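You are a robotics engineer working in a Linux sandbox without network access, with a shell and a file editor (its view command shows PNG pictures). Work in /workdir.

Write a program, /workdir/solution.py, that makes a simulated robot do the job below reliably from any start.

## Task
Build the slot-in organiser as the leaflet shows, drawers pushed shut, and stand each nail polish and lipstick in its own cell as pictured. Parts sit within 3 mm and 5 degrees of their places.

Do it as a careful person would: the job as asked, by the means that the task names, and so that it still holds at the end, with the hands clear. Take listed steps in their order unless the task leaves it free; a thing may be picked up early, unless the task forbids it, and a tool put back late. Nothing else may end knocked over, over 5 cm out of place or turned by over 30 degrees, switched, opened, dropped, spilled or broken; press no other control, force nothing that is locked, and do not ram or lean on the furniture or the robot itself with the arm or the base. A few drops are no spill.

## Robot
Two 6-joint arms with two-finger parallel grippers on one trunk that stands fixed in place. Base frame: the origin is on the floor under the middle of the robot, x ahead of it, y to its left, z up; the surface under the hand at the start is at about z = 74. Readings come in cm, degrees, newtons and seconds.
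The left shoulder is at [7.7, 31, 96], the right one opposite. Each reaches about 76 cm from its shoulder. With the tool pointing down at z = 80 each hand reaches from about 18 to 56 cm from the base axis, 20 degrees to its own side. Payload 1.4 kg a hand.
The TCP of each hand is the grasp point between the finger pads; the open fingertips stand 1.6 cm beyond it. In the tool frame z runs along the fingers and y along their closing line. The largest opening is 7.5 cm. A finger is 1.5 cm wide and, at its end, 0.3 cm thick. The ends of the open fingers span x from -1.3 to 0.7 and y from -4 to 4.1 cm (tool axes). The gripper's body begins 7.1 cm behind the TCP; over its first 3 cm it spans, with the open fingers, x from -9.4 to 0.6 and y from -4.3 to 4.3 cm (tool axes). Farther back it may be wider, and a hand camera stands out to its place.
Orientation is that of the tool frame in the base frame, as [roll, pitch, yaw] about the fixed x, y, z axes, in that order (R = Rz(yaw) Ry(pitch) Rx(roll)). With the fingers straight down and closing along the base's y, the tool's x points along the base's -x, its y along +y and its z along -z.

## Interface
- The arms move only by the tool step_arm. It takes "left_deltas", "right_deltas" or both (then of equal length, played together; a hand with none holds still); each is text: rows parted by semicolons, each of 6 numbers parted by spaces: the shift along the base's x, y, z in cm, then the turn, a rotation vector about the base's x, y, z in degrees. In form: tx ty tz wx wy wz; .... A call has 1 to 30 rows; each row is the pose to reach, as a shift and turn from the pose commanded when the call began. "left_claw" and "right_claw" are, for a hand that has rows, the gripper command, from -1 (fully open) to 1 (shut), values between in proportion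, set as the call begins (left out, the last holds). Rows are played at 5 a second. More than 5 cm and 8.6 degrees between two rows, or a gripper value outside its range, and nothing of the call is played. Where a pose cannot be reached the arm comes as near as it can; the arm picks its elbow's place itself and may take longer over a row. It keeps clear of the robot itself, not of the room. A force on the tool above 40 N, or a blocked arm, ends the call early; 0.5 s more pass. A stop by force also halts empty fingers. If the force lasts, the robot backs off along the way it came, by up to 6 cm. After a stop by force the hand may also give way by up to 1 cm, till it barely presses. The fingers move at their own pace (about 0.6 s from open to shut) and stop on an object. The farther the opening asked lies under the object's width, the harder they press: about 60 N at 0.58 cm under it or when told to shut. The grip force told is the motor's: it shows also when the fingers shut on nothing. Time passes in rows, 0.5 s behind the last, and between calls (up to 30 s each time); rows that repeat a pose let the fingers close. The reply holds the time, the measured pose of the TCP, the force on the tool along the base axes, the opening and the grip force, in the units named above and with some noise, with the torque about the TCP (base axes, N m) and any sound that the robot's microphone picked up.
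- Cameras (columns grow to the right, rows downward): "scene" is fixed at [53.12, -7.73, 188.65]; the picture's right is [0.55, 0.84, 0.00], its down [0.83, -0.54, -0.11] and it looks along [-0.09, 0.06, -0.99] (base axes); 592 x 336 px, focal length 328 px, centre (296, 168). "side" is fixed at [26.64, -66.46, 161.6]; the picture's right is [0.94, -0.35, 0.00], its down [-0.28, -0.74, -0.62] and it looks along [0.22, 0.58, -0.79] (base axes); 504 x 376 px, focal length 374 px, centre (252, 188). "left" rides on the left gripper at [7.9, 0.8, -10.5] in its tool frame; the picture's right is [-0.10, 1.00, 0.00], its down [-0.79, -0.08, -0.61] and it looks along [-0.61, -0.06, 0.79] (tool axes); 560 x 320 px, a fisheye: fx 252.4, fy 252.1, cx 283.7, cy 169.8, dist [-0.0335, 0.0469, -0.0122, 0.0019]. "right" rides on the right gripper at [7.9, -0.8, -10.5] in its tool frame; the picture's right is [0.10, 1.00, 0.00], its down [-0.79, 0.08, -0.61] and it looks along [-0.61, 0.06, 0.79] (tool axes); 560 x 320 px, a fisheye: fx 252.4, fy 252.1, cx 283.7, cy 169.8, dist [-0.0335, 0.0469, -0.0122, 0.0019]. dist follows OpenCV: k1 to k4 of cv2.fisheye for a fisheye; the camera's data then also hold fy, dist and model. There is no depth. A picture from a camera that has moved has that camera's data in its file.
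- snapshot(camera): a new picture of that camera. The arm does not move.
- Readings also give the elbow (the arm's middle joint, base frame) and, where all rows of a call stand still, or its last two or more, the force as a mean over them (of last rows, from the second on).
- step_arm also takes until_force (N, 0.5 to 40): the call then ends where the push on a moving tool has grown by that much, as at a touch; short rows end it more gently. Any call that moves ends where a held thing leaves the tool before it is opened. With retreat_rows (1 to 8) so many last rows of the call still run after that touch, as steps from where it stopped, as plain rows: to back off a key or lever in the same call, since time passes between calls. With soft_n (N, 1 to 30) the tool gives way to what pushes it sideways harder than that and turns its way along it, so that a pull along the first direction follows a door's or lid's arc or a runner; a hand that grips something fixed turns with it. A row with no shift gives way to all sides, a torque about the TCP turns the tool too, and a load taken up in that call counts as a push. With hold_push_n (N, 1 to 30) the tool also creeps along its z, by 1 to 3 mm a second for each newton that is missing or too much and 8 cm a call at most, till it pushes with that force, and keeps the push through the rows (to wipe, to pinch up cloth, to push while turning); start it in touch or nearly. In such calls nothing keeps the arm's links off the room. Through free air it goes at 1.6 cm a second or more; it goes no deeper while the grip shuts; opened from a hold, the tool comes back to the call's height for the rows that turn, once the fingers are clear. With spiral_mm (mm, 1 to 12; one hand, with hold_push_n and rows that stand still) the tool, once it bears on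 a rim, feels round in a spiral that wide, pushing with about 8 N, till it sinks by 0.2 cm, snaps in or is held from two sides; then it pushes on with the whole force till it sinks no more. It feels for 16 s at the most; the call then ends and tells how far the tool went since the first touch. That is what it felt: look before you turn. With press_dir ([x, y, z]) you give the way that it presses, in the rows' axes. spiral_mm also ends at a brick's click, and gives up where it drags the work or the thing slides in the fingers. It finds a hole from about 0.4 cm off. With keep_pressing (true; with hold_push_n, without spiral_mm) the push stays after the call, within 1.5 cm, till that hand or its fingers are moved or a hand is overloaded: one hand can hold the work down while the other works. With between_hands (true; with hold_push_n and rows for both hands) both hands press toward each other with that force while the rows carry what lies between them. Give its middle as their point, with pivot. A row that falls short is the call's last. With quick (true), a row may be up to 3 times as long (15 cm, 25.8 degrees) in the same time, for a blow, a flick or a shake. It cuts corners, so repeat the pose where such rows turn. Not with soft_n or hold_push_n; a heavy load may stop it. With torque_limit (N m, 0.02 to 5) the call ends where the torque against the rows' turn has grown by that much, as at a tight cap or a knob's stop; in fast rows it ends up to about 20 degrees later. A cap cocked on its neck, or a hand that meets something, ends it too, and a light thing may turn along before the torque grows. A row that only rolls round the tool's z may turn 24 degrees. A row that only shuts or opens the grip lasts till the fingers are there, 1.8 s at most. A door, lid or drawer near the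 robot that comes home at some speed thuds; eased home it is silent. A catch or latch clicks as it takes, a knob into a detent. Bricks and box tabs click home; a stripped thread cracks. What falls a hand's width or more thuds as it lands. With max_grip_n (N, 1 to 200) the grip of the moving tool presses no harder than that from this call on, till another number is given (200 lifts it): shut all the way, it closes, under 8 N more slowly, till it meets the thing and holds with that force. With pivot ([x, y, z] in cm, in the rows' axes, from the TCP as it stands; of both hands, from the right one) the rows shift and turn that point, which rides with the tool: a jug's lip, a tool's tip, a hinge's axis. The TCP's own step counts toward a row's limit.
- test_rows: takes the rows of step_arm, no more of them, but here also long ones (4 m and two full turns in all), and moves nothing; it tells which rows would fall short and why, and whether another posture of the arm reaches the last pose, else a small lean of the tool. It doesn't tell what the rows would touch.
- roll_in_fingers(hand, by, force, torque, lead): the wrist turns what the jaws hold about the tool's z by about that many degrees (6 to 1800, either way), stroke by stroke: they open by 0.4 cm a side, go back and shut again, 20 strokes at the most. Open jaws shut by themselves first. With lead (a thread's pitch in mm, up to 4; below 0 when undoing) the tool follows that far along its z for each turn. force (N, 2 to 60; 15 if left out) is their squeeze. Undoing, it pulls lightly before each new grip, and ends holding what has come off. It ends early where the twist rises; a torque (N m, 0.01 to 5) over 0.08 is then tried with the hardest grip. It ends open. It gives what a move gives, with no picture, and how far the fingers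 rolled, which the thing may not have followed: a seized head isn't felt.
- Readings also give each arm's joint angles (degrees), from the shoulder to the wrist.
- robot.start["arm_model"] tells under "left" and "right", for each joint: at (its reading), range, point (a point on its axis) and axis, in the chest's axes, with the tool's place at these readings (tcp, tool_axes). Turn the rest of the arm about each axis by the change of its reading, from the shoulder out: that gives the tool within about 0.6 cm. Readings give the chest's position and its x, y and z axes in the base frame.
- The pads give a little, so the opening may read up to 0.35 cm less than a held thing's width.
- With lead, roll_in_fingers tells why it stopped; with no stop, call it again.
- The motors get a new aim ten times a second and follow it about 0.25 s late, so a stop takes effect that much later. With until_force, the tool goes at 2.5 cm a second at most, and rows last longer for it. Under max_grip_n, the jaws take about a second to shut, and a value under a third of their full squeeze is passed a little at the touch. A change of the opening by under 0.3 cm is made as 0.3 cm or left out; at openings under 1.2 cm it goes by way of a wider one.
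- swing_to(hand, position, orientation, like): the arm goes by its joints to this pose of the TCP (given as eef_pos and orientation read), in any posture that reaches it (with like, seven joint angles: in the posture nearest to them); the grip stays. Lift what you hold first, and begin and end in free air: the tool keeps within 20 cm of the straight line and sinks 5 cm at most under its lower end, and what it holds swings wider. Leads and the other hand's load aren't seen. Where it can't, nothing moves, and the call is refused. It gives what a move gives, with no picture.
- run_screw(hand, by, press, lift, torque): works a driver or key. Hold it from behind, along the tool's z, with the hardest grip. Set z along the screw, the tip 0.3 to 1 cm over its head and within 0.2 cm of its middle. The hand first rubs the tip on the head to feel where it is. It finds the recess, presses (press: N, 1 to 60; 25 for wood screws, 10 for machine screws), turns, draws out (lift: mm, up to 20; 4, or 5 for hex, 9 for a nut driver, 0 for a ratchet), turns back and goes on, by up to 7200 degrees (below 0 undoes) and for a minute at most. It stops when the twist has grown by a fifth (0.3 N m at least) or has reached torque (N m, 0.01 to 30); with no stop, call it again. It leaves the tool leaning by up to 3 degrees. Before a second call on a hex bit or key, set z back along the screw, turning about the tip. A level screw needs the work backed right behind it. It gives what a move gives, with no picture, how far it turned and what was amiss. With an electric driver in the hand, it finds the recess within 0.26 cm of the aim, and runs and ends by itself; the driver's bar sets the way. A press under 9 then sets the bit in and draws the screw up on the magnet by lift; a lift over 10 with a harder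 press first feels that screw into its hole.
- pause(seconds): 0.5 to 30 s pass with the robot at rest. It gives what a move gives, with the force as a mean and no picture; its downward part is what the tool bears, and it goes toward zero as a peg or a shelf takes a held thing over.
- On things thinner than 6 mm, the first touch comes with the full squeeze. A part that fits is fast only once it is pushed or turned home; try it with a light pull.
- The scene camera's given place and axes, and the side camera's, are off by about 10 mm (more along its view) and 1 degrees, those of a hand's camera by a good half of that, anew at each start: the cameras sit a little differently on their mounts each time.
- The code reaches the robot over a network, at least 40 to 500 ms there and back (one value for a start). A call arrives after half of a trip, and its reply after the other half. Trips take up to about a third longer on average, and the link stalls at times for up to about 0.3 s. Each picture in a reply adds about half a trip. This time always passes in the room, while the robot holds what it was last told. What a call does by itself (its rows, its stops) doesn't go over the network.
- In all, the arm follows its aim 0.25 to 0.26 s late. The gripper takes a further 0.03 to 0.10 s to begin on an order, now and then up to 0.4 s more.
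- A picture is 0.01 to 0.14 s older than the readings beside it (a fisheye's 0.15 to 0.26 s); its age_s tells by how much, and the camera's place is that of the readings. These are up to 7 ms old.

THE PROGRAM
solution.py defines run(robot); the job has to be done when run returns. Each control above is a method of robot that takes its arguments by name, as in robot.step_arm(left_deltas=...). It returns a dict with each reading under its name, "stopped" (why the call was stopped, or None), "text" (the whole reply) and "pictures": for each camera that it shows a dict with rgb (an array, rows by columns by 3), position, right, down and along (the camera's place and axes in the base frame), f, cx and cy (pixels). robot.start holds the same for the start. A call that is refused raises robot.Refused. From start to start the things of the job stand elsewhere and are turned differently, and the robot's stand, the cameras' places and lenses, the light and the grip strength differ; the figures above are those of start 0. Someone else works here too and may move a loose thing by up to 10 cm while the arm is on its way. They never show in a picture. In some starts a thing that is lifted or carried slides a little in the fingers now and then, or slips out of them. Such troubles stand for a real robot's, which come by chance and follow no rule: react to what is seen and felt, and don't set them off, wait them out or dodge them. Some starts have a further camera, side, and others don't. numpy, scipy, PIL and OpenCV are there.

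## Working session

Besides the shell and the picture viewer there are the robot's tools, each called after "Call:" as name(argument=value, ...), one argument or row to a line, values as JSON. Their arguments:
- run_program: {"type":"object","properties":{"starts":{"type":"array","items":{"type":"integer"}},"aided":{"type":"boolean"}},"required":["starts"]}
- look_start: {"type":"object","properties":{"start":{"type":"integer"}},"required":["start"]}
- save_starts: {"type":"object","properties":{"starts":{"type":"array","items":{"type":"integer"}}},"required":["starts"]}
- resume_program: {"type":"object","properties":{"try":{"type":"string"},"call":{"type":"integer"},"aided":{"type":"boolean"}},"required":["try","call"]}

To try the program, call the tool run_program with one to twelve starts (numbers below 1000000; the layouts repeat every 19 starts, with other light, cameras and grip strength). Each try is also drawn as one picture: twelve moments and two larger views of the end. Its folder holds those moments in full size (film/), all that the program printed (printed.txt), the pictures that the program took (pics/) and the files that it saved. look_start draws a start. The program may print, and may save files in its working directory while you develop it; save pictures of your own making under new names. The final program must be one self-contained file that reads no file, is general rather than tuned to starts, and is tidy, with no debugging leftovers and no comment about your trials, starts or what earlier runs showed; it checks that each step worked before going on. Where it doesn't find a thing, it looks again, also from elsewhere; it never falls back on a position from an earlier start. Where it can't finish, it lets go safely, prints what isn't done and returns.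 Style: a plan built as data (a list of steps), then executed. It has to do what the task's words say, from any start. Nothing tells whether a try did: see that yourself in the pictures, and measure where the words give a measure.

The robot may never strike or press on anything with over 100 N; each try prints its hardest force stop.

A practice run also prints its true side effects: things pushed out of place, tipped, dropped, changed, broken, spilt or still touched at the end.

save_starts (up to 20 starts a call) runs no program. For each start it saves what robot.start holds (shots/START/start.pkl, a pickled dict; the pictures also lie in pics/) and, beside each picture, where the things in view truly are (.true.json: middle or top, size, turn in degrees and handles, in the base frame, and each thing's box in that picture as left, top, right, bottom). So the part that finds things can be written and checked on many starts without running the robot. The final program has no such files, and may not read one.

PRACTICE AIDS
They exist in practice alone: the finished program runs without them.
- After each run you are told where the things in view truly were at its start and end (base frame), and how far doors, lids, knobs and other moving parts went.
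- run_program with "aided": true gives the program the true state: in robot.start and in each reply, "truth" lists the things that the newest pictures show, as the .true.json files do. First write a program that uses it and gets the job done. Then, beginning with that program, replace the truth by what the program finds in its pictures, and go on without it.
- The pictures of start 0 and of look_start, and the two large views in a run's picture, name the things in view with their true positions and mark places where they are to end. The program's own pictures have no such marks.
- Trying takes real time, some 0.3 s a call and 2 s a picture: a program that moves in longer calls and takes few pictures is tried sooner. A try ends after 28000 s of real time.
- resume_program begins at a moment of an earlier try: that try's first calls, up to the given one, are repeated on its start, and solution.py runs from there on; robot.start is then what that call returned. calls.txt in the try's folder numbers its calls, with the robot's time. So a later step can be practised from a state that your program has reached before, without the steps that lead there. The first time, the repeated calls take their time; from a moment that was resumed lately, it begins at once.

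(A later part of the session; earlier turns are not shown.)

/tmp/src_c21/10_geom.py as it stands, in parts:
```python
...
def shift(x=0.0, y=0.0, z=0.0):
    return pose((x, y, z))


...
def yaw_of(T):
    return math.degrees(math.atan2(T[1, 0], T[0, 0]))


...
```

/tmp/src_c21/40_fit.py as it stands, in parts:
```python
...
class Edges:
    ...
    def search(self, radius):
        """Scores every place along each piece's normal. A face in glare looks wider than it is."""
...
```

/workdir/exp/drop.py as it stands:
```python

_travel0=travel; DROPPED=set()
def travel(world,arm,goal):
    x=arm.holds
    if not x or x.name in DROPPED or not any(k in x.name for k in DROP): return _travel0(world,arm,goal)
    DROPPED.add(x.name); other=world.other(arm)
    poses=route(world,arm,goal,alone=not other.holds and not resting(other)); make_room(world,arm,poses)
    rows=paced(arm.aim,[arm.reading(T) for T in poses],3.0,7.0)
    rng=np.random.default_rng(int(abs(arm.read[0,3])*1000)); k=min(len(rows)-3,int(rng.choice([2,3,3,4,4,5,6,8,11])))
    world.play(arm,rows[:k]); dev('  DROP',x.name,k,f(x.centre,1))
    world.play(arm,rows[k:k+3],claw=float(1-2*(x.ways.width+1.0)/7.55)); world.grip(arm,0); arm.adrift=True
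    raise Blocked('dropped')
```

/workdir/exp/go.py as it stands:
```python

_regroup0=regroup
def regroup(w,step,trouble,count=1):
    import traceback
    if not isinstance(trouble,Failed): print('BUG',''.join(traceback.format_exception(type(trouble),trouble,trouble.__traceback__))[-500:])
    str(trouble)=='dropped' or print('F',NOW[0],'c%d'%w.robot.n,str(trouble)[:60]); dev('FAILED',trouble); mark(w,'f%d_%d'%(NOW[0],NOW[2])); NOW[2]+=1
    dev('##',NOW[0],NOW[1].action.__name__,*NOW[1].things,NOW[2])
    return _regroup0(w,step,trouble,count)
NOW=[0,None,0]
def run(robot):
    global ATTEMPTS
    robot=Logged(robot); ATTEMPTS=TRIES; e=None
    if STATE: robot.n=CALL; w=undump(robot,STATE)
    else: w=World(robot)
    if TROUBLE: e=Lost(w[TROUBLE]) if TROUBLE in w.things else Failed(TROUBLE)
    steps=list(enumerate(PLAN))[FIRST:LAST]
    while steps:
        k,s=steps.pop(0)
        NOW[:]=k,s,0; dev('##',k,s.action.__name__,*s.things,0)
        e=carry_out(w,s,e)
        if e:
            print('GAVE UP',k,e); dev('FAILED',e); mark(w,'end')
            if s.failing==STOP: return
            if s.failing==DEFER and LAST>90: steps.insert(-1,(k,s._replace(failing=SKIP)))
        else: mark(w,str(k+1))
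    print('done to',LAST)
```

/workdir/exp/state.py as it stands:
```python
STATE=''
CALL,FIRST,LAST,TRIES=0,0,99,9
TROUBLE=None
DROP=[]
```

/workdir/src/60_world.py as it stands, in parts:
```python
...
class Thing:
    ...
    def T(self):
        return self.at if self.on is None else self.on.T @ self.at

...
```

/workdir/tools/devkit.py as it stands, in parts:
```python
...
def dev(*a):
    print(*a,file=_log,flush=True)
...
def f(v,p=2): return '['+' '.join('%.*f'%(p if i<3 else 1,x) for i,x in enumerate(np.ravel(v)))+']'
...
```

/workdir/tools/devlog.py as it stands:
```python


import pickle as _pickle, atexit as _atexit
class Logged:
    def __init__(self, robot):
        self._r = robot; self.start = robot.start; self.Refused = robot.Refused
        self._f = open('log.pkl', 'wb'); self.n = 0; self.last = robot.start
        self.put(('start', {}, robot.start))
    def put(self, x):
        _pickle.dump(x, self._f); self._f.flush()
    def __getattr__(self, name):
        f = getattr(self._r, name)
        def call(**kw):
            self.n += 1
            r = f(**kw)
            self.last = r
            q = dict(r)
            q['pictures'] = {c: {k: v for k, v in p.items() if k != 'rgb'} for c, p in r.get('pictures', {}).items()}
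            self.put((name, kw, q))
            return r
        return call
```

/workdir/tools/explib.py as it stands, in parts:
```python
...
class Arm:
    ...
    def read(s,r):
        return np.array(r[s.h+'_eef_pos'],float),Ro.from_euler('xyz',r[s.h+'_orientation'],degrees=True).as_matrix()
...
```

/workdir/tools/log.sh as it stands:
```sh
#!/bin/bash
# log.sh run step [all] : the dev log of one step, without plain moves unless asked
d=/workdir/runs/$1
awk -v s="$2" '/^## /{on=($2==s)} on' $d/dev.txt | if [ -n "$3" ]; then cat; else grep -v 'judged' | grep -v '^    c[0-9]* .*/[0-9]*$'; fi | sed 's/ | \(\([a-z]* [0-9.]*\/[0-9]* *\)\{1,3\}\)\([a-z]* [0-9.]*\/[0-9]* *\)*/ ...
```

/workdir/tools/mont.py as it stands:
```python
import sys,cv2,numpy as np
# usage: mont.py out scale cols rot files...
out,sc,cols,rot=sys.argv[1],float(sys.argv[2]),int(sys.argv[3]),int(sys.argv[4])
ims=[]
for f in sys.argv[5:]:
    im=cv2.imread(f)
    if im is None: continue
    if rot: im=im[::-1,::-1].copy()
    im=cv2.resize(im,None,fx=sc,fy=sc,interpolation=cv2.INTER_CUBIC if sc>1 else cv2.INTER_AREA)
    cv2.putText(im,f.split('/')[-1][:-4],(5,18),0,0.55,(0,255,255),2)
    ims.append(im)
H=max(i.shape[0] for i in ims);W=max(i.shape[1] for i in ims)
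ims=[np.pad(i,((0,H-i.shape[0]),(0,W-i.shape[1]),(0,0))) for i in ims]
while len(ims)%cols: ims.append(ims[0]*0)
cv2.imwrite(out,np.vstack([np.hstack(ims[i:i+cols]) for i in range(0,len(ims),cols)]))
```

```bash
cd /workdir && bash tools/log.sh 055_start147 5 all | grep "stroke\|FAILED" | awk '/stroke/{n++; if(n>=4) print; next} {n=0; print}' | cut -c1-150; python3 tools/mont.py /tmp/o.png 0.6 2 0 runs/055_start147/L0122.jpg runs/055_start147/L0157.jpg
```

```text
   stroke spot [0.71 -0.12 2.87] want [0.90 0.00 2.90] rot [-0.1 8.2 -0.2] want [0.0 8.0 0.0]
   stroke spot [-0.40 -0.29 2.87] want [-0.35 0.00 2.80] rot [-0.4 8.2 -0.4] want [0.0 8.0 0.0]
   stroke spot [0.38 -0.20 2.81] want [0.00 0.00 2.30] rot [-0.5 -0.8 0.1] want [0.0 0.0 0.0]
FAILED the left side did not slip in
   stroke spot [0.80 -0.04 2.89] want [0.90 0.00 2.90] rot [0.1 8.3 -0.1] want [0.0 8.0 0.0]
   stroke spot [0.00 -0.17 2.87] want [-0.35 0.00 2.80] rot [-0.5 7.3 0.1] want [0.0 8.0 0.0]
   stroke spot [0.32 0.01 2.75] want [0.00 0.00 2.30] rot [-0.2 -0.6 0.2] want [0.0 0.0 0.0]
FAILED the left side did not slip in
   stroke spot [0.91 0.03 3.16] want [0.90 0.00 2.90] rot [0.2 7.7 -0.2] want [0.0 8.0 0.0]
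   stroke spot [0.09 -0.14 3.17] want [-0.35 0.00 2.80] rot [-0.3 7.1 -0.2] want [0.0 8.0 0.0]
   stroke spot [0.51 -0.12 3.07] want [0.00 0.00 2.30] rot [-0.3 -1.2 0.1] want [0.0 0.0 0.0]
FAILED the left side did not slip in
   stroke spot [0.83 -0.03 2.84] want [0.90 0.00 2.90] rot [0.1 8.0 -0.3] want [0.0 8.0 0.0]
   stroke spot [0.17 -0.19 2.89] want [-0.35 0.00 2.80] rot [-0.5 7.2 -0.2] want [0.0 8.0 0.0]
   stroke spot [0.64 -0.06 2.79] want [0.00 0.00 2.30] rot [-0.2 -1.4 0.1] want [0.0 0.0 0.0]
FAILED the left side did not slip in
   stroke spot [0.69 -0.01 3.11] want [0.90 0.00 2.90] rot [0.2 8.1 -0.2] want [0.0 8.0 0.0]
   stroke spot [0.36 -0.19 3.10] want [-0.35 0.00 2.80] rot [-0.4 6.8 -0.3] want [0.0 8.0 0.0]
   stroke spot [0.74 -0.22 3.06] want [0.00 0.00 2.30] rot [-0.4 -1.7 -0.0] want [0.0 0.0 0.0]
FAILED the left side did not slip in
   stroke spot [0.84 0.01 2.84] want [0.90 0.00 2.90] rot [0.3 8.0 -0.1] want [0.0 8.0 0.0]
   stroke spot [-0.17 -0.18 2.89] want [-0.35 0.00 2.80] rot [-0.3 7.8 -0.1] want [0.0 8.0 0.0]
   stroke spot [0.46 -0.09 2.78] want [0.00 0.00 2.30] rot [-0.2 -1.0 0.1] want [0.0 0.0 0.0]
FAILED the left side did not slip in
   stroke spot [0.80 0.02 3.06] want [0.90 0.00 2.90] rot [0.2 8.2 -0.2] want [0.0 8.0 0.0]
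   stroke spot [0.02 -0.16 3.12] want [-0.35 0.00 2.80] rot [-0.2 7.2 -0.1] want [0.0 8.0 0.0]
   stroke spot [0.43 -0.15 3.07] want [0.00 0.00 2.30] rot [-0.1 -1.0 0.0] want [0.0 0.0 0.0]
FAILED the left side did not slip in
   stroke spot [0.78 0.01 2.84] want [0.90 0.00 2.90] rot [0.1 7.9 -0.1] want [0.0 8.0 0.0]
   stroke spot [-0.39 -0.19 2.85] want [-0.35 0.00 2.80] rot [-0.2 8.2 -0.1] want [0.0 8.0 0.0]
   stroke spot [0.43 -0.19 2.81] want [0.00 0.00 2.30] rot [-0.2 -0.9 0.1] want [0.0 0.0 0.0]
FAILED the left side did not slip in
   stroke spot [0.77 0.02 3.09] want [0.90 0.00 2.90] rot [0.3 7.9 -0.2] want [0.0 8.0 0.0]
   stroke spot [0.16 -0.08 3.14] want [-0.35 0.00 2.80] rot [-0.2 7.3 -0.1] want [0.0 8.0 0.0]
   stroke spot [0.56 -0.11 3.06] want [0.00 0.00 2.30] rot [-0.2 -1.1 0.1] want [0.0 0.0 0.0]
FAILED the left side did not slip in
```

```bash
cd /workdir && sed -n '/^BASE/,/^RAILS/p' src/30_shapes.py | head -70; cat src/50_arm.py | sed -n 95,218p
```

```text
BASE_TOP, GROOVE_FLOOR, GROOVE_X, GROOVE_Y, SIDE_Y, SLOT = 1.6, 0.8, 8.9, 3.7, 0.1, 0.65
DECK_FLOOR, DECK_TOP, CELL_X, NOTCH = 1.0, 3.4, 4.4, 0.46


def grooves(z0, z1):
    return [slab(20.26, SLOT, z0, z1, y=GROOVE_Y)] + [slab(SLOT, 9.86, z0, z1, s * GROOVE_X, SIDE_Y) for s in (-1, 1)]


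BASE = Solid("wood", [slab(21.4, 11.6, 0, BASE_TOP)], grooves(GROOVE_FLOOR, BASE_TOP), 0.5,
             plain=[box(-0.2, 0.2, -4.6, 3.2, BASE_TOP, 2.0)])
DECK = Solid("wood", [slab(21.4, 11.6, 0, DECK_FLOOR), slab(18.8, 9.4, DECK_FLOOR, DECK_TOP)],
             [slab(17.2, 7.8, DECK_FLOOR, DECK_TOP), slab(17.8, NOTCH, DECK_FLOOR, DECK_TOP)]
             + [slab(NOTCH, 8.4, DECK_FLOOR, DECK_TOP, i * CELL_X) for i in (-1, 0, 1)], 0.5)
BUILT = Solid("wood", [slab(21.4, 11.6, 0, BASE_TOP), slab(21.4, 11.6, 6.2, 7.2), slab(18.8, 9.4, 7.2, 9.6)],
              [slab(17.2, 7.8, 7.2, 9.6)], 0.5)
BACK = Solid("white", [slab(20.2, 0.6, 0, 6)], [slab(SLOT, 0.6, 3, 6, s * GROOVE_X) for s in (-1, 1)])
SIDE = Solid("white", [slab(9.8, 0.6, 0, 6)], [slab(SLOT, 0.6, 0, 3, GROOVE_Y - SIDE_Y)])
LONG = Solid("white", [slab(17.7, 0.4, 0, 3)], [slab(NOTCH, 0.4, 1.5, 3, i * CELL_X) for i in (-1, 0, 1)])
SHORT = Solid("white", [slab(8.3, 0.4, 0, 3)], [slab(NOTCH, 0.4, 0, 1.5)])
DRAWER = Solid("rose", [box(-4.1, 4.1, -3.32, 4.9, 0, 4.4)], [box(-3.8, 3.8, -3.02, 4.6, 0.3, 4.4)], 0.15,
               plain=[box(-0.7, 0.7, -4.9, -3.32, 1.5, 2.9)])
POLISH, LIPSTICK = [1.35, (1.53, 0, 3.3, True), (0.73, 4.5, 8.0, False)], [1.02, (1.09, 0, 7.4, True)]
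BAND = 2.5

# The rack is a tray with a rail for each flat part: the part's shape and its place along and across the tray.
TRAY_FLOOR, RAIL = 0.5, 0.8
RAILS = {"back panel": (BACK, 0, 12.25), "left side": (SIDE, -6.3, 7.85), "right side": (SIDE, 6.3, 7.85),

    def wall_gaps(self, points, radii):
        """The distance from balls to the wall at this arm's end of the table; the links need more room there."""
        return self.side * (points[..., 1] - self.wall) - radii - np.where(radii > 4, 5.5, 1)

    def links(self, q):
        """The tool's pose for joint angles, and the places of shoulder, elbow, forearm's end and wrist."""
        plane, pitch = rot((0, 0, self.side * q[0])), q[1] + q[2] + q[3] - 180
        parts = [(0, (2, 0, 0)), (q[1], (0, 0, UPPER_ARM)), (q[1] + q[2] - 90, (24.5, 0, 6)), (pitch, (0, 0, -7.4))]
        points = self.foot + np.cumsum([plane @ rot((0, angle, 0)) @ part for angle, part in parts], 0)
        R = plane @ rot((0, pitch, 0)) @ rot((self.side * (90 - q[4]), 0, 0)) @ rot((0, 0, -self.side * q[5]))
        R = R @ DOWN[:3, :3]
        return pose(points[3] - R @ WRIST, R), points

    def jacobian(self, q):
        """The shift (cm) and turn (degrees) of the tool for a degree of each joint, in the room's axes."""
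        T, points = self.links(q)
        plane = rot((0, 0, self.side * q[0]))
        swing = plane @ rot((0, q[1] + q[2] + q[3] - 180, 0))[:, 0]
        axes = np.array([self.side * UP, *[plane[:, 1]] * 3, -self.side * swing, self.side * T[:3, 2]])
        levers = T[:3, 3] - np.array([self.foot, *points, points[3]])
        return np.vstack([np.cross(axes, levers).T * RAD, axes.T])

    def command(self, read, push, spot):
        """The pose to ask for so that the soft joints get to a reading against their friction, bear what the hand
        holds and push with a force (room axes) at a spot (tool axes)."""
        q = np.clip(self.solve(read)[0], *LIMITS.T)
        self.drag, self.joints = np.clip(self.drag + (q - self.joints) / 0.15, -1, 1), q
        forces = [(push, spot)]
        if self.holds:
            forces.append((self.holds.weight * UP, apply(self.holds.at, self.holds.middle)))
        J = self.jacobian(q)
        torque = sum(force @ J[:3] / RAD + np.cross(read[:3, :3] @ at, force) @ J[3:] for force, at in forces) / 100
        trimmed = self.solve(pose(self.trim) @ read)[0]
        return self.links(np.clip(trimmed + FRICTION * self.drag + torque / STIFFNESS, *LIMITS.T))[0]

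    def balls(self, T, opening):
        """Balls round the hand and the links of the arm, in the room."""
        shoulder, elbow, end, _ = self.links(self.solve(T)[0])[1]
        links = np.vstack([np.linspace(shoulder, elbow, 5)[2:], np.linspace(elbow, end, 6)[1:]])
        return np.vstack([moved(T, hand_balls(round(opening, 1))), np.c_[links, np.full(len(links), 4.6)]])

    def laden(self, T):
        """Balls round the arm as it is now and what it holds, at another pose."""
        load = [moved(T @ self.holds.at, self.holds.balls)] if self.holds else []
        return np.vstack([self.balls(T, self.opening)] + load)

    def plane(self, T):
        """The turn of the plane that the arm works in at a pose."""
        W = apply(T, WRIST) - self.foot
        return rot((0, 0, math.atan2(W[1], W[0]) / RAD))

    def error(self, read):
        """The error to expect at one reading or amid many, in the axes of the arm's plane: near the last look the
        one seen there, else a mean in which recent looks from like poses count most."""
        if not len(self.looks):
            return np.zeros(6)
        unlike = (((self.looks - read.reshape(-1, 4, 4).mean(0))[:, :3] / (1.4, 1.4, 1.4, 15)) ** 2).sum((1, 2))
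        weights = 1 / (0.3 + unlike + np.arange(len(unlike))[::-1] / 60) ** 2
        return self.errors[-1] + ramp(unlike[-1], 0.3, 1.5) * (weights @ self.errors / weights.sum() - self.errors[-1])

    def true(self, read):
        """The true pose for a reading."""
        plane, error = self.plane(read), self.error(read)
        return pose(read[:3, 3] + plane @ error[:3], rot(plane @ error[3:]) @ read[:3, :3])

    def reading(self, true):
        """The readings at which the hand has one true pose or many."""
        read = np.array(true)
        for _ in range(3 if read.ndim == 2 else 1):
            W, error = read[..., :3, 3] + read[..., :3, :3] @ WRIST - self.foot, self.error(read)
            phi = np.arctan2(W[..., 1], W[..., 0])
            c, s, zero = np.cos(phi), np.sin(phi), 0 * phi
            plane = np.stack([c, -s, zero, s, c, zero, zero, zero, zero + 1], -1).reshape(np.shape(phi) + (3, 3))
            read[..., :3, 3] = true[..., :3, 3] - plane @ error[:3]
            read[..., :3, :3] = plane @ rot(-error[3:]) @ np.swapaxes(plane, -1, -2) @ true[..., :3, :3]
        return read

    @property
    def T(self):
        return self.true(self.read)

    def spread(self, wider=1.0):
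        """The covariance of the true pose, in the tool's axes; it grows with the way since the last look."""
        far, angle = np.array(apart(self.seen_at, self.read)) + 8 * (wider - 1)
        shifted, turned = min(0.5, 0.06 + 0.015 * far + 0.005 * angle), min(1.6, 0.2 + 0.025 * far + 0.012 * angle)
        grown = self.doubt + np.diag([shifted] * 3 + [turned] * 3) ** 2 * wider**2
        return rotated(grown, self.read[:3, :3].T @ self.plane(self.read))

    def learn(self, true, covariance):
        """Takes over a true pose that was seen."""
        back = self.plane(self.read).T
        error = np.r_[back @ (true[:3, 3] - self.read[:3, 3]), back @ rotvec(true[:3, :3] @ self.read[:3, :3].T)]
        self.looks, self.errors = np.vstack([self.looks, self.read[None]]), np.vstack([self.errors, error])
        self.doubt, self.seen_at = rotated(covariance, back @ self.read[:3, :3]), self.read.copy()

    def outward(self, T, lean):
        """A pose leant about its TCP so that the fingers point away from the arm's foot."""
        way = unit((T[:3, 3] - self.foot) * (1, 1, 0))
        return about(T[:3, 3], lean * np.cross(way, UP)) @ T

    def within_reach(self, T):
        """A true pose, leant outward as little as it takes to reach it."""
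        leant = np.array([self.outward(T, lean) for lean in range(0, 42, 2)])
        return leant[np.argmax(np.minimum(self.slack(leant), 1.2))]


def paced(start, poses, pace, turning):
    """One pose for each row along a list of poses: at most `pace` cm and `turning` degrees from row to row."""
    poses = [start] + list(poses)
    costs = [max(far / pace, angle / turning, 1e-6) for far, angle in map(apart, poses, poses[1:])]
    marks = np.r_[0, np.cumsum(costs)]
    count = max(1, math.ceil(marks[-1] - 1e-3))
    if count > 3:
        speeds = np.r_[0.3, 0.7, np.ones(count - 2), 0.7, 0.3]
    else:
        speeds = np.ones(count)
    rows = []
    for mark in np.cumsum(speeds) / speeds.sum() * marks[-1]:
        k = min(np.searchsorted(marks, mark), len(costs))
        rows.append(blend(poses[k - 1], poses[k], min(1.0, (mark - marks[k - 1]) / costs[k - 1])))
    return rows
```

View /tmp/o.png

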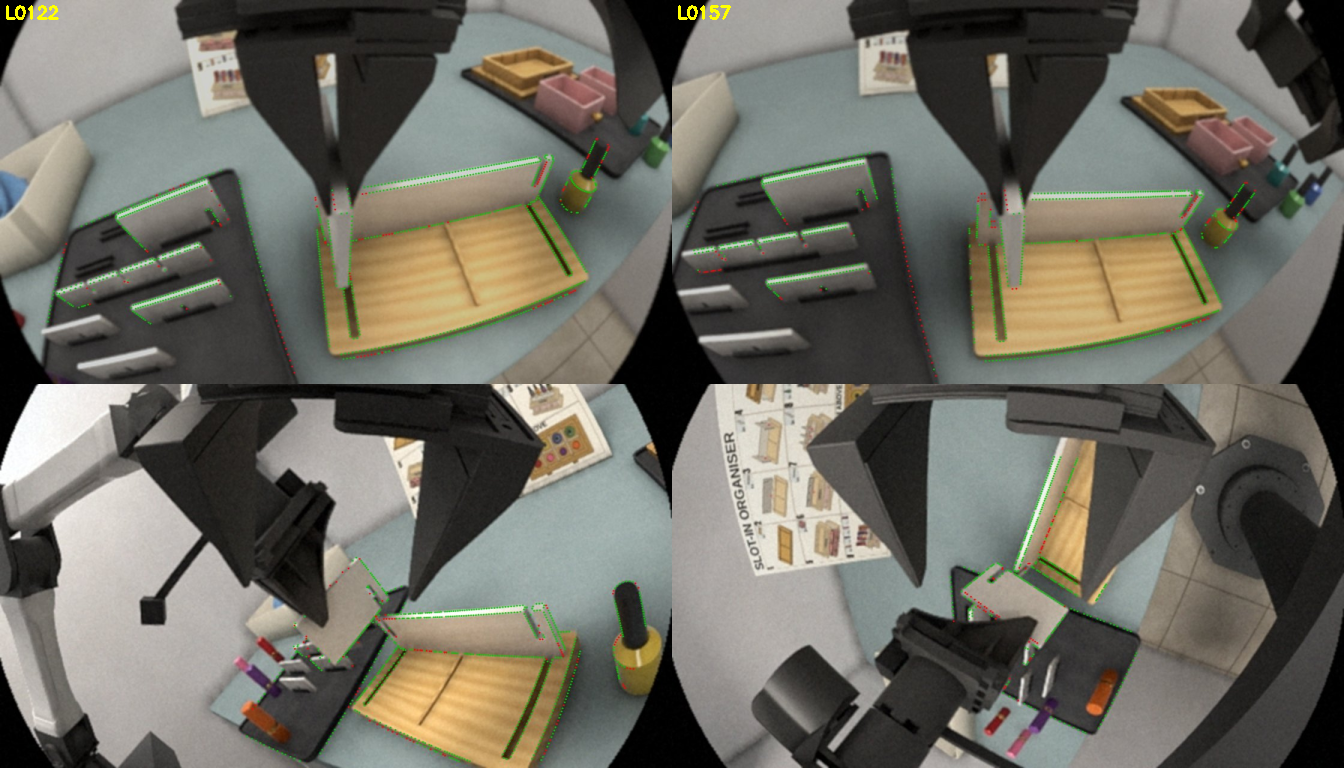

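```bash
cd /workdir && python3 - <<'E'
import glob,re
# last strokes of the side panels in recent runs: spot after the slide and after the drop
for D in sorted(glob.glob('runs/05[035]_*/dev.txt')):
    L=[l for l in open(D).read().split('\n') if 'stroke spot' in l]
    out=[]
    for i,l in enumerate(L):
        if 'want [-0.35 0.00 2.80]' in l and i+1<len(L):
            a=re.search(r'spot \[(.*?)\]',l)[1].split(); b=re.search(r'spot \[(.*?)\]',L[i+1])[1].split()
            out.append('%5s %5s>%5s %s'%(a[0],a[1],b[0],b[2]))
    print(D[5:-8],' | '.join(out[:4]))
E
```

```text
050_start110 -0.39  0.16>-0.14 1.81 | -0.29 -0.08>-0.32 1.77
050_start113 -0.55 -0.05>-0.13 1.94 | -0.28 -0.17>-0.34 1.70
050_start114 -0.56  0.05>-0.19 2.05 | -0.25 -0.10>-0.07 1.61
050_start115 -0.45 -0.15>-0.08 1.92 | -0.23 -0.15>-0.15 1.67
050_start116 -0.53 -0.06>-0.12 2.11 | -0.23 -0.25>-0.17 1.60
050_start117 -0.38 -0.07>-0.20 1.92 | -0.00 -0.15> 0.64 3.02 | -0.27 -0.00>-0.26 1.93
050_start118 -0.45 -0.11>-0.22 1.82 | -0.19 -0.24>-0.24 1.52
050_start119 -0.64 -0.09>-0.22 2.04 | -0.41 -0.12>-0.38 1.74
050_start120 -0.53  0.04>-0.12 1.98 | -0.38 -0.22>-0.24 1.67
050_start121 
050_start122 -0.49  0.00>-0.14 1.85 | -0.49 -0.16>-0.38 1.35
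050_start125 
053_start117 -0.42 -0.23>-0.14 2.00 | -0.22 -0.28> 0.36 2.82 | -0.27 -0.05>-0.21 1.53
053_start125 -0.37  0.06>-0.22 1.97 | -0.29 -0.04>-0.23 1.97
053_start126 -0.59  0.03>-0.21 1.93 | -0.28 -0.09>-0.26 1.79
053_start127 -0.35  0.18>-0.20 1.84 | -0.34  0.01>-0.29 1.82
053_start128  0.11 -0.23> 0.64 3.11 | -0.47 -0.21>-0.24 2.00 | -0.14 -0.24> 0.56 3.11 | -0.36 -0.18>-0.29 1.57
053_start129 -0.40 -0.06>-0.13 1.72 | -0.31 -0.09>-0.19 1.92
053_start130 -0.45  0.08>-0.06 1.79 | -0.24 -0.07>-0.19 1.60
053_start131 -0.65 -0.08>-0.27 2.01
053_start132 -0.62 -0.22>-0.24 1.98 |  0.24 -0.39> 0.35 3.04 |  0.05 -0.39>-0.32 1.65
053_start133 -0.48  0.03>-0.13 1.98 | -0.20  0.00>-0.12 1.78
053_start134 -0.52  0.04>-0.15 2.03 | -0.25 -0.17>-0.32 1.77
053_start135 -0.37 -0.06>-0.09 1.98 | -0.30 -0.02>-0.14 1.94
055_start136 -0.51 -0.26>-0.23 1.86 | -0.20 -0.29>-0.34 1.54
055_start144 -0.40  0.01>-0.24 1.82 | -0.30 -0.05>-0.17 1.80
055_start145 -0.63 -0.01>-0.21 1.97 | -0.27 -0.05>-0.20 1.51
055_start146 -0.35  0.17>-0.22 1.83 | -0.17 -0.00>-0.23 1.80
055_start147 -0.40 -0.29> 0.38 2.81 |  0.00 -0.17> 0.32 2.75 |  0.09 -0.14> 0.51 3.07 |  0.17 -0.19> 0.64 2.79
055_start148 -0.40  0.03>-0.20 1.95 | -0.28  0.00>-0.26 1.86
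055_start149 -0.47 -0.05>-0.17 1.82 | -0.32 -0.02>-0.21 1.65
055_start150 -0.64 -0.11>-0.23 1.85 | -0.31 -0.10>-0.16 1.86
055_start151 -0.51 -0.02>-0.09 1.96 | -0.28 -0.10>-0.27 1.69
055_start152 -0.57  0.06>-0.16 1.94 | -0.26 -0.00>-0.15 1.73
055_start153 -0.52 -0.03>-0.19 2.02 | -0.26 -0.12>-0.17 1.69
055_start154 -0.51 -0.15>-0.20 2.02 | -0.36 -0.18>-0.22 1.89
```

```bash
cd /workdir && cat tools/go.py; cat tools/build.py; ls exp
```

```text
"""go.py LAST TRIES [run_dir tag] : dev build that runs PLAN[tag:LAST]"""
import os,sys,subprocess,re
last,tries=int(sys.argv[1]),int(sys.argv[2]); call,state,first=0,'',0
if len(sys.argv)>3:
    call,state=open('/workdir/runs/%s/state_%s.txt'%(sys.argv[3],sys.argv[4])).read().split('\n'); t=sys.argv[4]
    first=1 if t=='survey' else int(re.findall(r'\d+',t)[0])
open('/workdir/exp/state.py','w').write('STATE=%r\nCALL,FIRST,LAST,TRIES=%s,%d,%d,%d\nTROUBLE=%r\nDROP=%r\n'%(state,call,first,last,tries,os.environ.get('TROUBLE'),[x for x in os.environ.get('DROP','').split(',') if x]))
subprocess.run(['python3','/workdir/tools/build.py','/workdir/exp/state.py','/workdir/exp/go.py','/workdir/exp/drop.py']+sys.argv[5:]); print('call',call)
"""build.py [experiment.py]: joins src/*.py (and a dev script) into solution.py"""
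import sys,glob
s=''.join(open(f).read() for f in sorted(glob.glob('/workdir/src/*.py')))
if len(sys.argv)>1:
    s+='\n\n'+open('/workdir/tools/devlog.py').read()+open('/workdir/tools/devkit.py').read()
    for f in sys.argv[1:]: s+='\n'+open(f).read()
compile(s,'solution.py','exec')
open('/workdir/solution.py','w').write(s); print(len(s.split('\n')),'lines')
body.py
drop.py
e1.py
e2.py
go.py
ho.py
ho2.py
s1.py
state.py
u1.py
```

```bash
cd /workdir && cat > exp/side.py <<'E'
_side0=side_panel_strokes
KINDS=[dict(fw=0.8,sh=1,keep=0.0,x7=0.0),dict(fw=0.8,sh=1,keep=0.6,x7=-0.25),dict(fw=1.4,sh=1,keep=0.6,x7=-0.25),dict(fw=0.8,sh=0,keep=0.6,x7=-0.25),dict(fw=0.8,sh=0,keep=0.0,x7=0.0)]
_n=[0]
_fetch0=fetch
def fetch(world,thing):
    strokes,turned=_fetch0(world,thing); k=KINDS[(_n[0]//2)%len(KINDS)]; face=(1,-1)[_n[0]%2]; _n[0]+=1
    s=_side0(1,face); dev('KIND',k,face,'base',f(world['base'].T[:3,3]),'%.1f'%yaw_of(world['base'].T))
    s[5]=s[5]._replace(push=(-k['fw'],0,-0.8),rows=14+8*k['sh'],shake=np.array((0,0.15,0,1.5,0,1))*k['sh'])
    s[6]=s[6]._replace(at=shift(k['x7'],0,2.3),push=(-k['keep'],0,-1.0),under=-1)
    return s[:7],turned
E
python3 tools/go.py 6 10 055_start147 5 /workdir/exp/side.py
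```

```text
3590 lines
call 107
```

Call:
resume_program(
  try="055_start147",
  call=107,
)

```text
start 147: the program ran to its end; ended at 655 s after 191 calls; force stops 0; side effects: org side1 is still touched; picture: runs/056_start147/film.png
truly, at the start (base frame, cm): organiser base middle [55.4, -10.1, 75.0], turned -65.0 degrees; back panel middle [63.7, 21.5, 77.5], turned -90.0 degrees; side panel middle [59.3, 27.8, 77.5], turned -90.0 degrees; side panel middle [59.3, 15.2, 77.5], turned -90.0 degrees; small drawer middle [48.9, -38.5, 76.7], turned -88.0 degrees; small drawer middle [49.9, -52.8, 76.7], turned 7.0 degrees; top deck middle [62.0, -44.0, 76.2], turned -88.0 degrees; long divider middle [54.9, 21.5, 76.0], turned -90.0 degrees; short divider middle [50.7, 27.5, 76.0], turned -90.0 degrees; short divider middle [50.7, 15.5, 76.0], turned -90.0 degrees; short divider middle [46.5, 21.5, 76.0], turned -90.0 degrees; teal nail polish middle [40.7, -47.7, 78.5], turned -88.0 degrees; yellow nail polish middle [38.0, -22.7, 78.0], turned -136.0 degrees; blue nail polish middle [34.2, -54.9, 78.0], turned 162.0 degrees; green nail polish middle [35.1, -43.5, 78.0], turned 132.0 degrees; red lipstick middle [54.8, 7.2, 77.7], turned -21.0 degrees
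truly, at the end (base frame, cm): organiser base middle [38.6, -5.9, 75.0], turned -99.0 degrees; back panel middle [42.3, -6.4, 77.8], turned -99.0 degrees; side panel middle [40.9, 2.8, 84.4], turned -9.0 degrees; side panel middle [52.0, 15.0, 77.5], turned -89.0 degrees; small drawer middle [48.9, -38.5, 76.7], turned -88.0 degrees; small drawer middle [49.9, -52.8, 76.7], turned 7.0 degrees; top deck middle [62.0, -44.0, 76.2], turned -88.0 degrees; long divider middle [47.8, 21.3, 76.0], turned -89.0 degrees; short divider middle [43.5, 27.2, 76.0], turned -89.0 degrees; short divider middle [43.7, 15.2, 76.0], turned -89.0 degrees; short divider middle [39.4, 21.2, 76.0], turned -89.0 degrees; teal nail polish middle [40.7, -47.7, 78.5], turned -88.0 degrees; yellow nail polish middle [38.0, -22.7, 78.0], turned -136.0 degrees; blue nail polish middle [34.2, -54.9, 78.0], turned 162.0 degrees; green nail polish middle [35.1, -43.5, 78.0], turned 132.0 degrees; red lipstick middle [47.8, 41.5, 77.7], turned 10.0 degrees
F 5 c130 the left side did not slip in
F 5 c151 the left side did not slip in
F 5 c169 the left side did not slip in
F 5 c190 the left side did not slip in
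F 5 c208 the left side did not slip in
F 5 c226 the left side did not slip in
F 5 c244 the left side did not slip in
F 5 c262 the left side did not slip in
F 5 c280 the left side did not slip in
GAVE UP 5 the left side did not slip in
```

```bash
cd /workdir && grep "KIND\|want \[0.90\|want \[-0.35\|2.30\]" runs/056_start147/dev.txt | cut -c1-130
```

```text
KIND {'fw': 0.8, 'sh': 1, 'keep': 0.0, 'x7': 0.0} 1 base [39.17 -6.02 74.04] -104.1
   stroke spot [0.81 0.08 3.10] want [0.90 0.00 2.90] rot [0.2 8.0 0.1] want [0.0 8.0 0.0]
   stroke spot [-0.60 -0.04 2.85] want [-0.35 0.00 2.80] rot [-0.2 8.5 -0.1] want [0.0 8.0 0.0]
   stroke spot [-0.27 -0.12 2.03] want [0.00 0.00 2.30] rot [0.2 0.6 -0.1] want [0.0 0.0 0.0]
KIND {'fw': 0.8, 'sh': 1, 'keep': 0.0, 'x7': 0.0} -1 base [39.19 -6.01 73.99] -103.5
   stroke spot [0.91 -0.09 2.87] want [0.90 0.00 2.90] rot [0.0 8.0 -0.1] want [0.0 8.0 0.0]
   stroke spot [-0.52 -0.02 2.60] want [-0.35 0.00 2.80] rot [-0.3 8.5 0.3] want [0.0 8.0 0.0]
   stroke spot [-0.17 -0.25 1.80] want [0.00 0.00 2.30] rot [-0.0 0.3 -0.3] want [0.0 0.0 0.0]
KIND {'fw': 0.8, 'sh': 1, 'keep': 0.6, 'x7': -0.25} 1 base [38.95 -5.91 73.97] -103.3
   stroke spot [0.88 -0.01 2.98] want [0.90 0.00 2.90] rot [0.1 7.7 -0.2] want [0.0 8.0 0.0]
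   stroke spot [-0.47 -0.17 2.78] want [-0.35 0.00 2.80] rot [-0.4 7.9 -0.3] want [0.0 8.0 0.0]
   stroke spot [-0.21 -0.08 1.93] want [-0.25 0.00 2.30] rot [-0.0 0.0 -0.0] want [0.0 0.0 0.0]
KIND {'fw': 0.8, 'sh': 1, 'keep': 0.6, 'x7': -0.25} -1 base [39.30 -6.00 74.01] -102.7
   stroke spot [0.84 0.00 2.77] want [0.90 0.00 2.90] rot [0.0 8.4 -0.1] want [0.0 8.0 0.0]
   stroke spot [-0.79 -0.08 2.65] want [-0.35 0.00 2.80] rot [-0.2 9.2 0.1] want [0.0 8.0 0.0]
   stroke spot [-0.68 -0.07 1.83] want [-0.25 0.00 2.30] rot [0.3 1.2 -0.4] want [0.0 0.0 0.0]
KIND {'fw': 1.4, 'sh': 1, 'keep': 0.6, 'x7': -0.25} 1 base [39.22 -5.95 74.02] -102.2
   stroke spot [0.85 0.03 3.01] want [0.90 0.00 2.90] rot [-0.0 7.9 0.0] want [0.0 8.0 0.0]
   stroke spot [-0.93 -0.05 2.79] want [-0.35 0.00 2.80] rot [-0.2 9.1 -0.2] want [0.0 8.0 0.0]
   stroke spot [-0.48 -0.09 1.83] want [-0.25 0.00 2.30] rot [0.2 0.6 -0.1] want [0.0 0.0 0.0]
KIND {'fw': 1.4, 'sh': 1, 'keep': 0.6, 'x7': -0.25} -1 base [38.93 -5.87 73.99] -101.6
   stroke spot [0.72 -0.10 2.84] want [0.90 0.00 2.90] rot [-0.1 8.3 -0.2] want [0.0 8.0 0.0]
   stroke spot [-1.07 0.16 2.67] want [-0.35 0.00 2.80] rot [-0.1 9.5 0.2] want [0.0 8.0 0.0]
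   stroke spot [-0.73 0.02 1.83] want [-0.25 0.00 2.30] rot [0.2 1.0 -0.2] want [0.0 0.0 0.0]
KIND {'fw': 0.8, 'sh': 0, 'keep': 0.6, 'x7': -0.25} 1 base [38.74 -5.65 73.98] -100.2
   stroke spot [0.94 0.06 3.03] want [0.90 0.00 2.90] rot [0.3 7.8 -0.1] want [0.0 8.0 0.0]
   stroke spot [0.26 -0.08 3.08] want [-0.35 0.00 2.80] rot [-0.5 7.0 0.2] want [0.0 8.0 0.0]
   stroke spot [0.03 -0.07 2.97] want [-0.25 0.00 2.30] rot [-0.1 -0.7 0.1] want [0.0 0.0 0.0]
KIND {'fw': 0.8, 'sh': 0, 'keep': 0.6, 'x7': -0.25} -1 base [38.71 -5.58 74.00] -99.7
   stroke spot [0.76 0.01 2.80] want [0.90 0.00 2.90] rot [0.1 8.3 -0.1] want [0.0 8.0 0.0]
   stroke spot [0.03 -0.16 2.83] want [-0.35 0.00 2.80] rot [-0.3 7.5 0.0] want [0.0 8.0 0.0]
   stroke spot [-0.48 -0.02 2.13] want [-0.25 0.00 2.30] rot [0.2 0.6 0.1] want [0.0 0.0 0.0]
KIND {'fw': 0.8, 'sh': 0, 'keep': 0.0, 'x7': 0.0} 1 base [38.60 -5.50 73.99] -98.9
   stroke spot [0.89 0.02 3.04] want [0.90 0.00 2.90] rot [0.4 7.8 -0.0] want [0.0 8.0 0.0]
   stroke spot [0.34 -0.08 3.09] want [-0.35 0.00 2.80] rot [-0.2 6.8 -0.1] want [0.0 8.0 0.0]
   stroke spot [0.74 -0.11 3.07] want [0.00 0.00 2.30] rot [-0.4 -1.5 0.1] want [0.0 0.0 0.0]
KIND {'fw': 0.8, 'sh': 0, 'keep': 0.0, 'x7': 0.0} -1 base [38.68 -5.48 74.01] -98.9
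   stroke spot [0.80 -0.06 2.84] want [0.90 0.00 2.90] rot [0.1 8.1 -0.1] want [0.0 8.0 0.0]
   stroke spot [-0.00 -0.18 2.89] want [-0.35 0.00 2.80] rot [-0.5 7.4 0.0] want [0.0 8.0 0.0]
   stroke spot [0.58 -0.15 2.84] want [0.00 0.00 2.30] rot [-0.2 -1.1 0.0] want [0.0 0.0 0.0]
```

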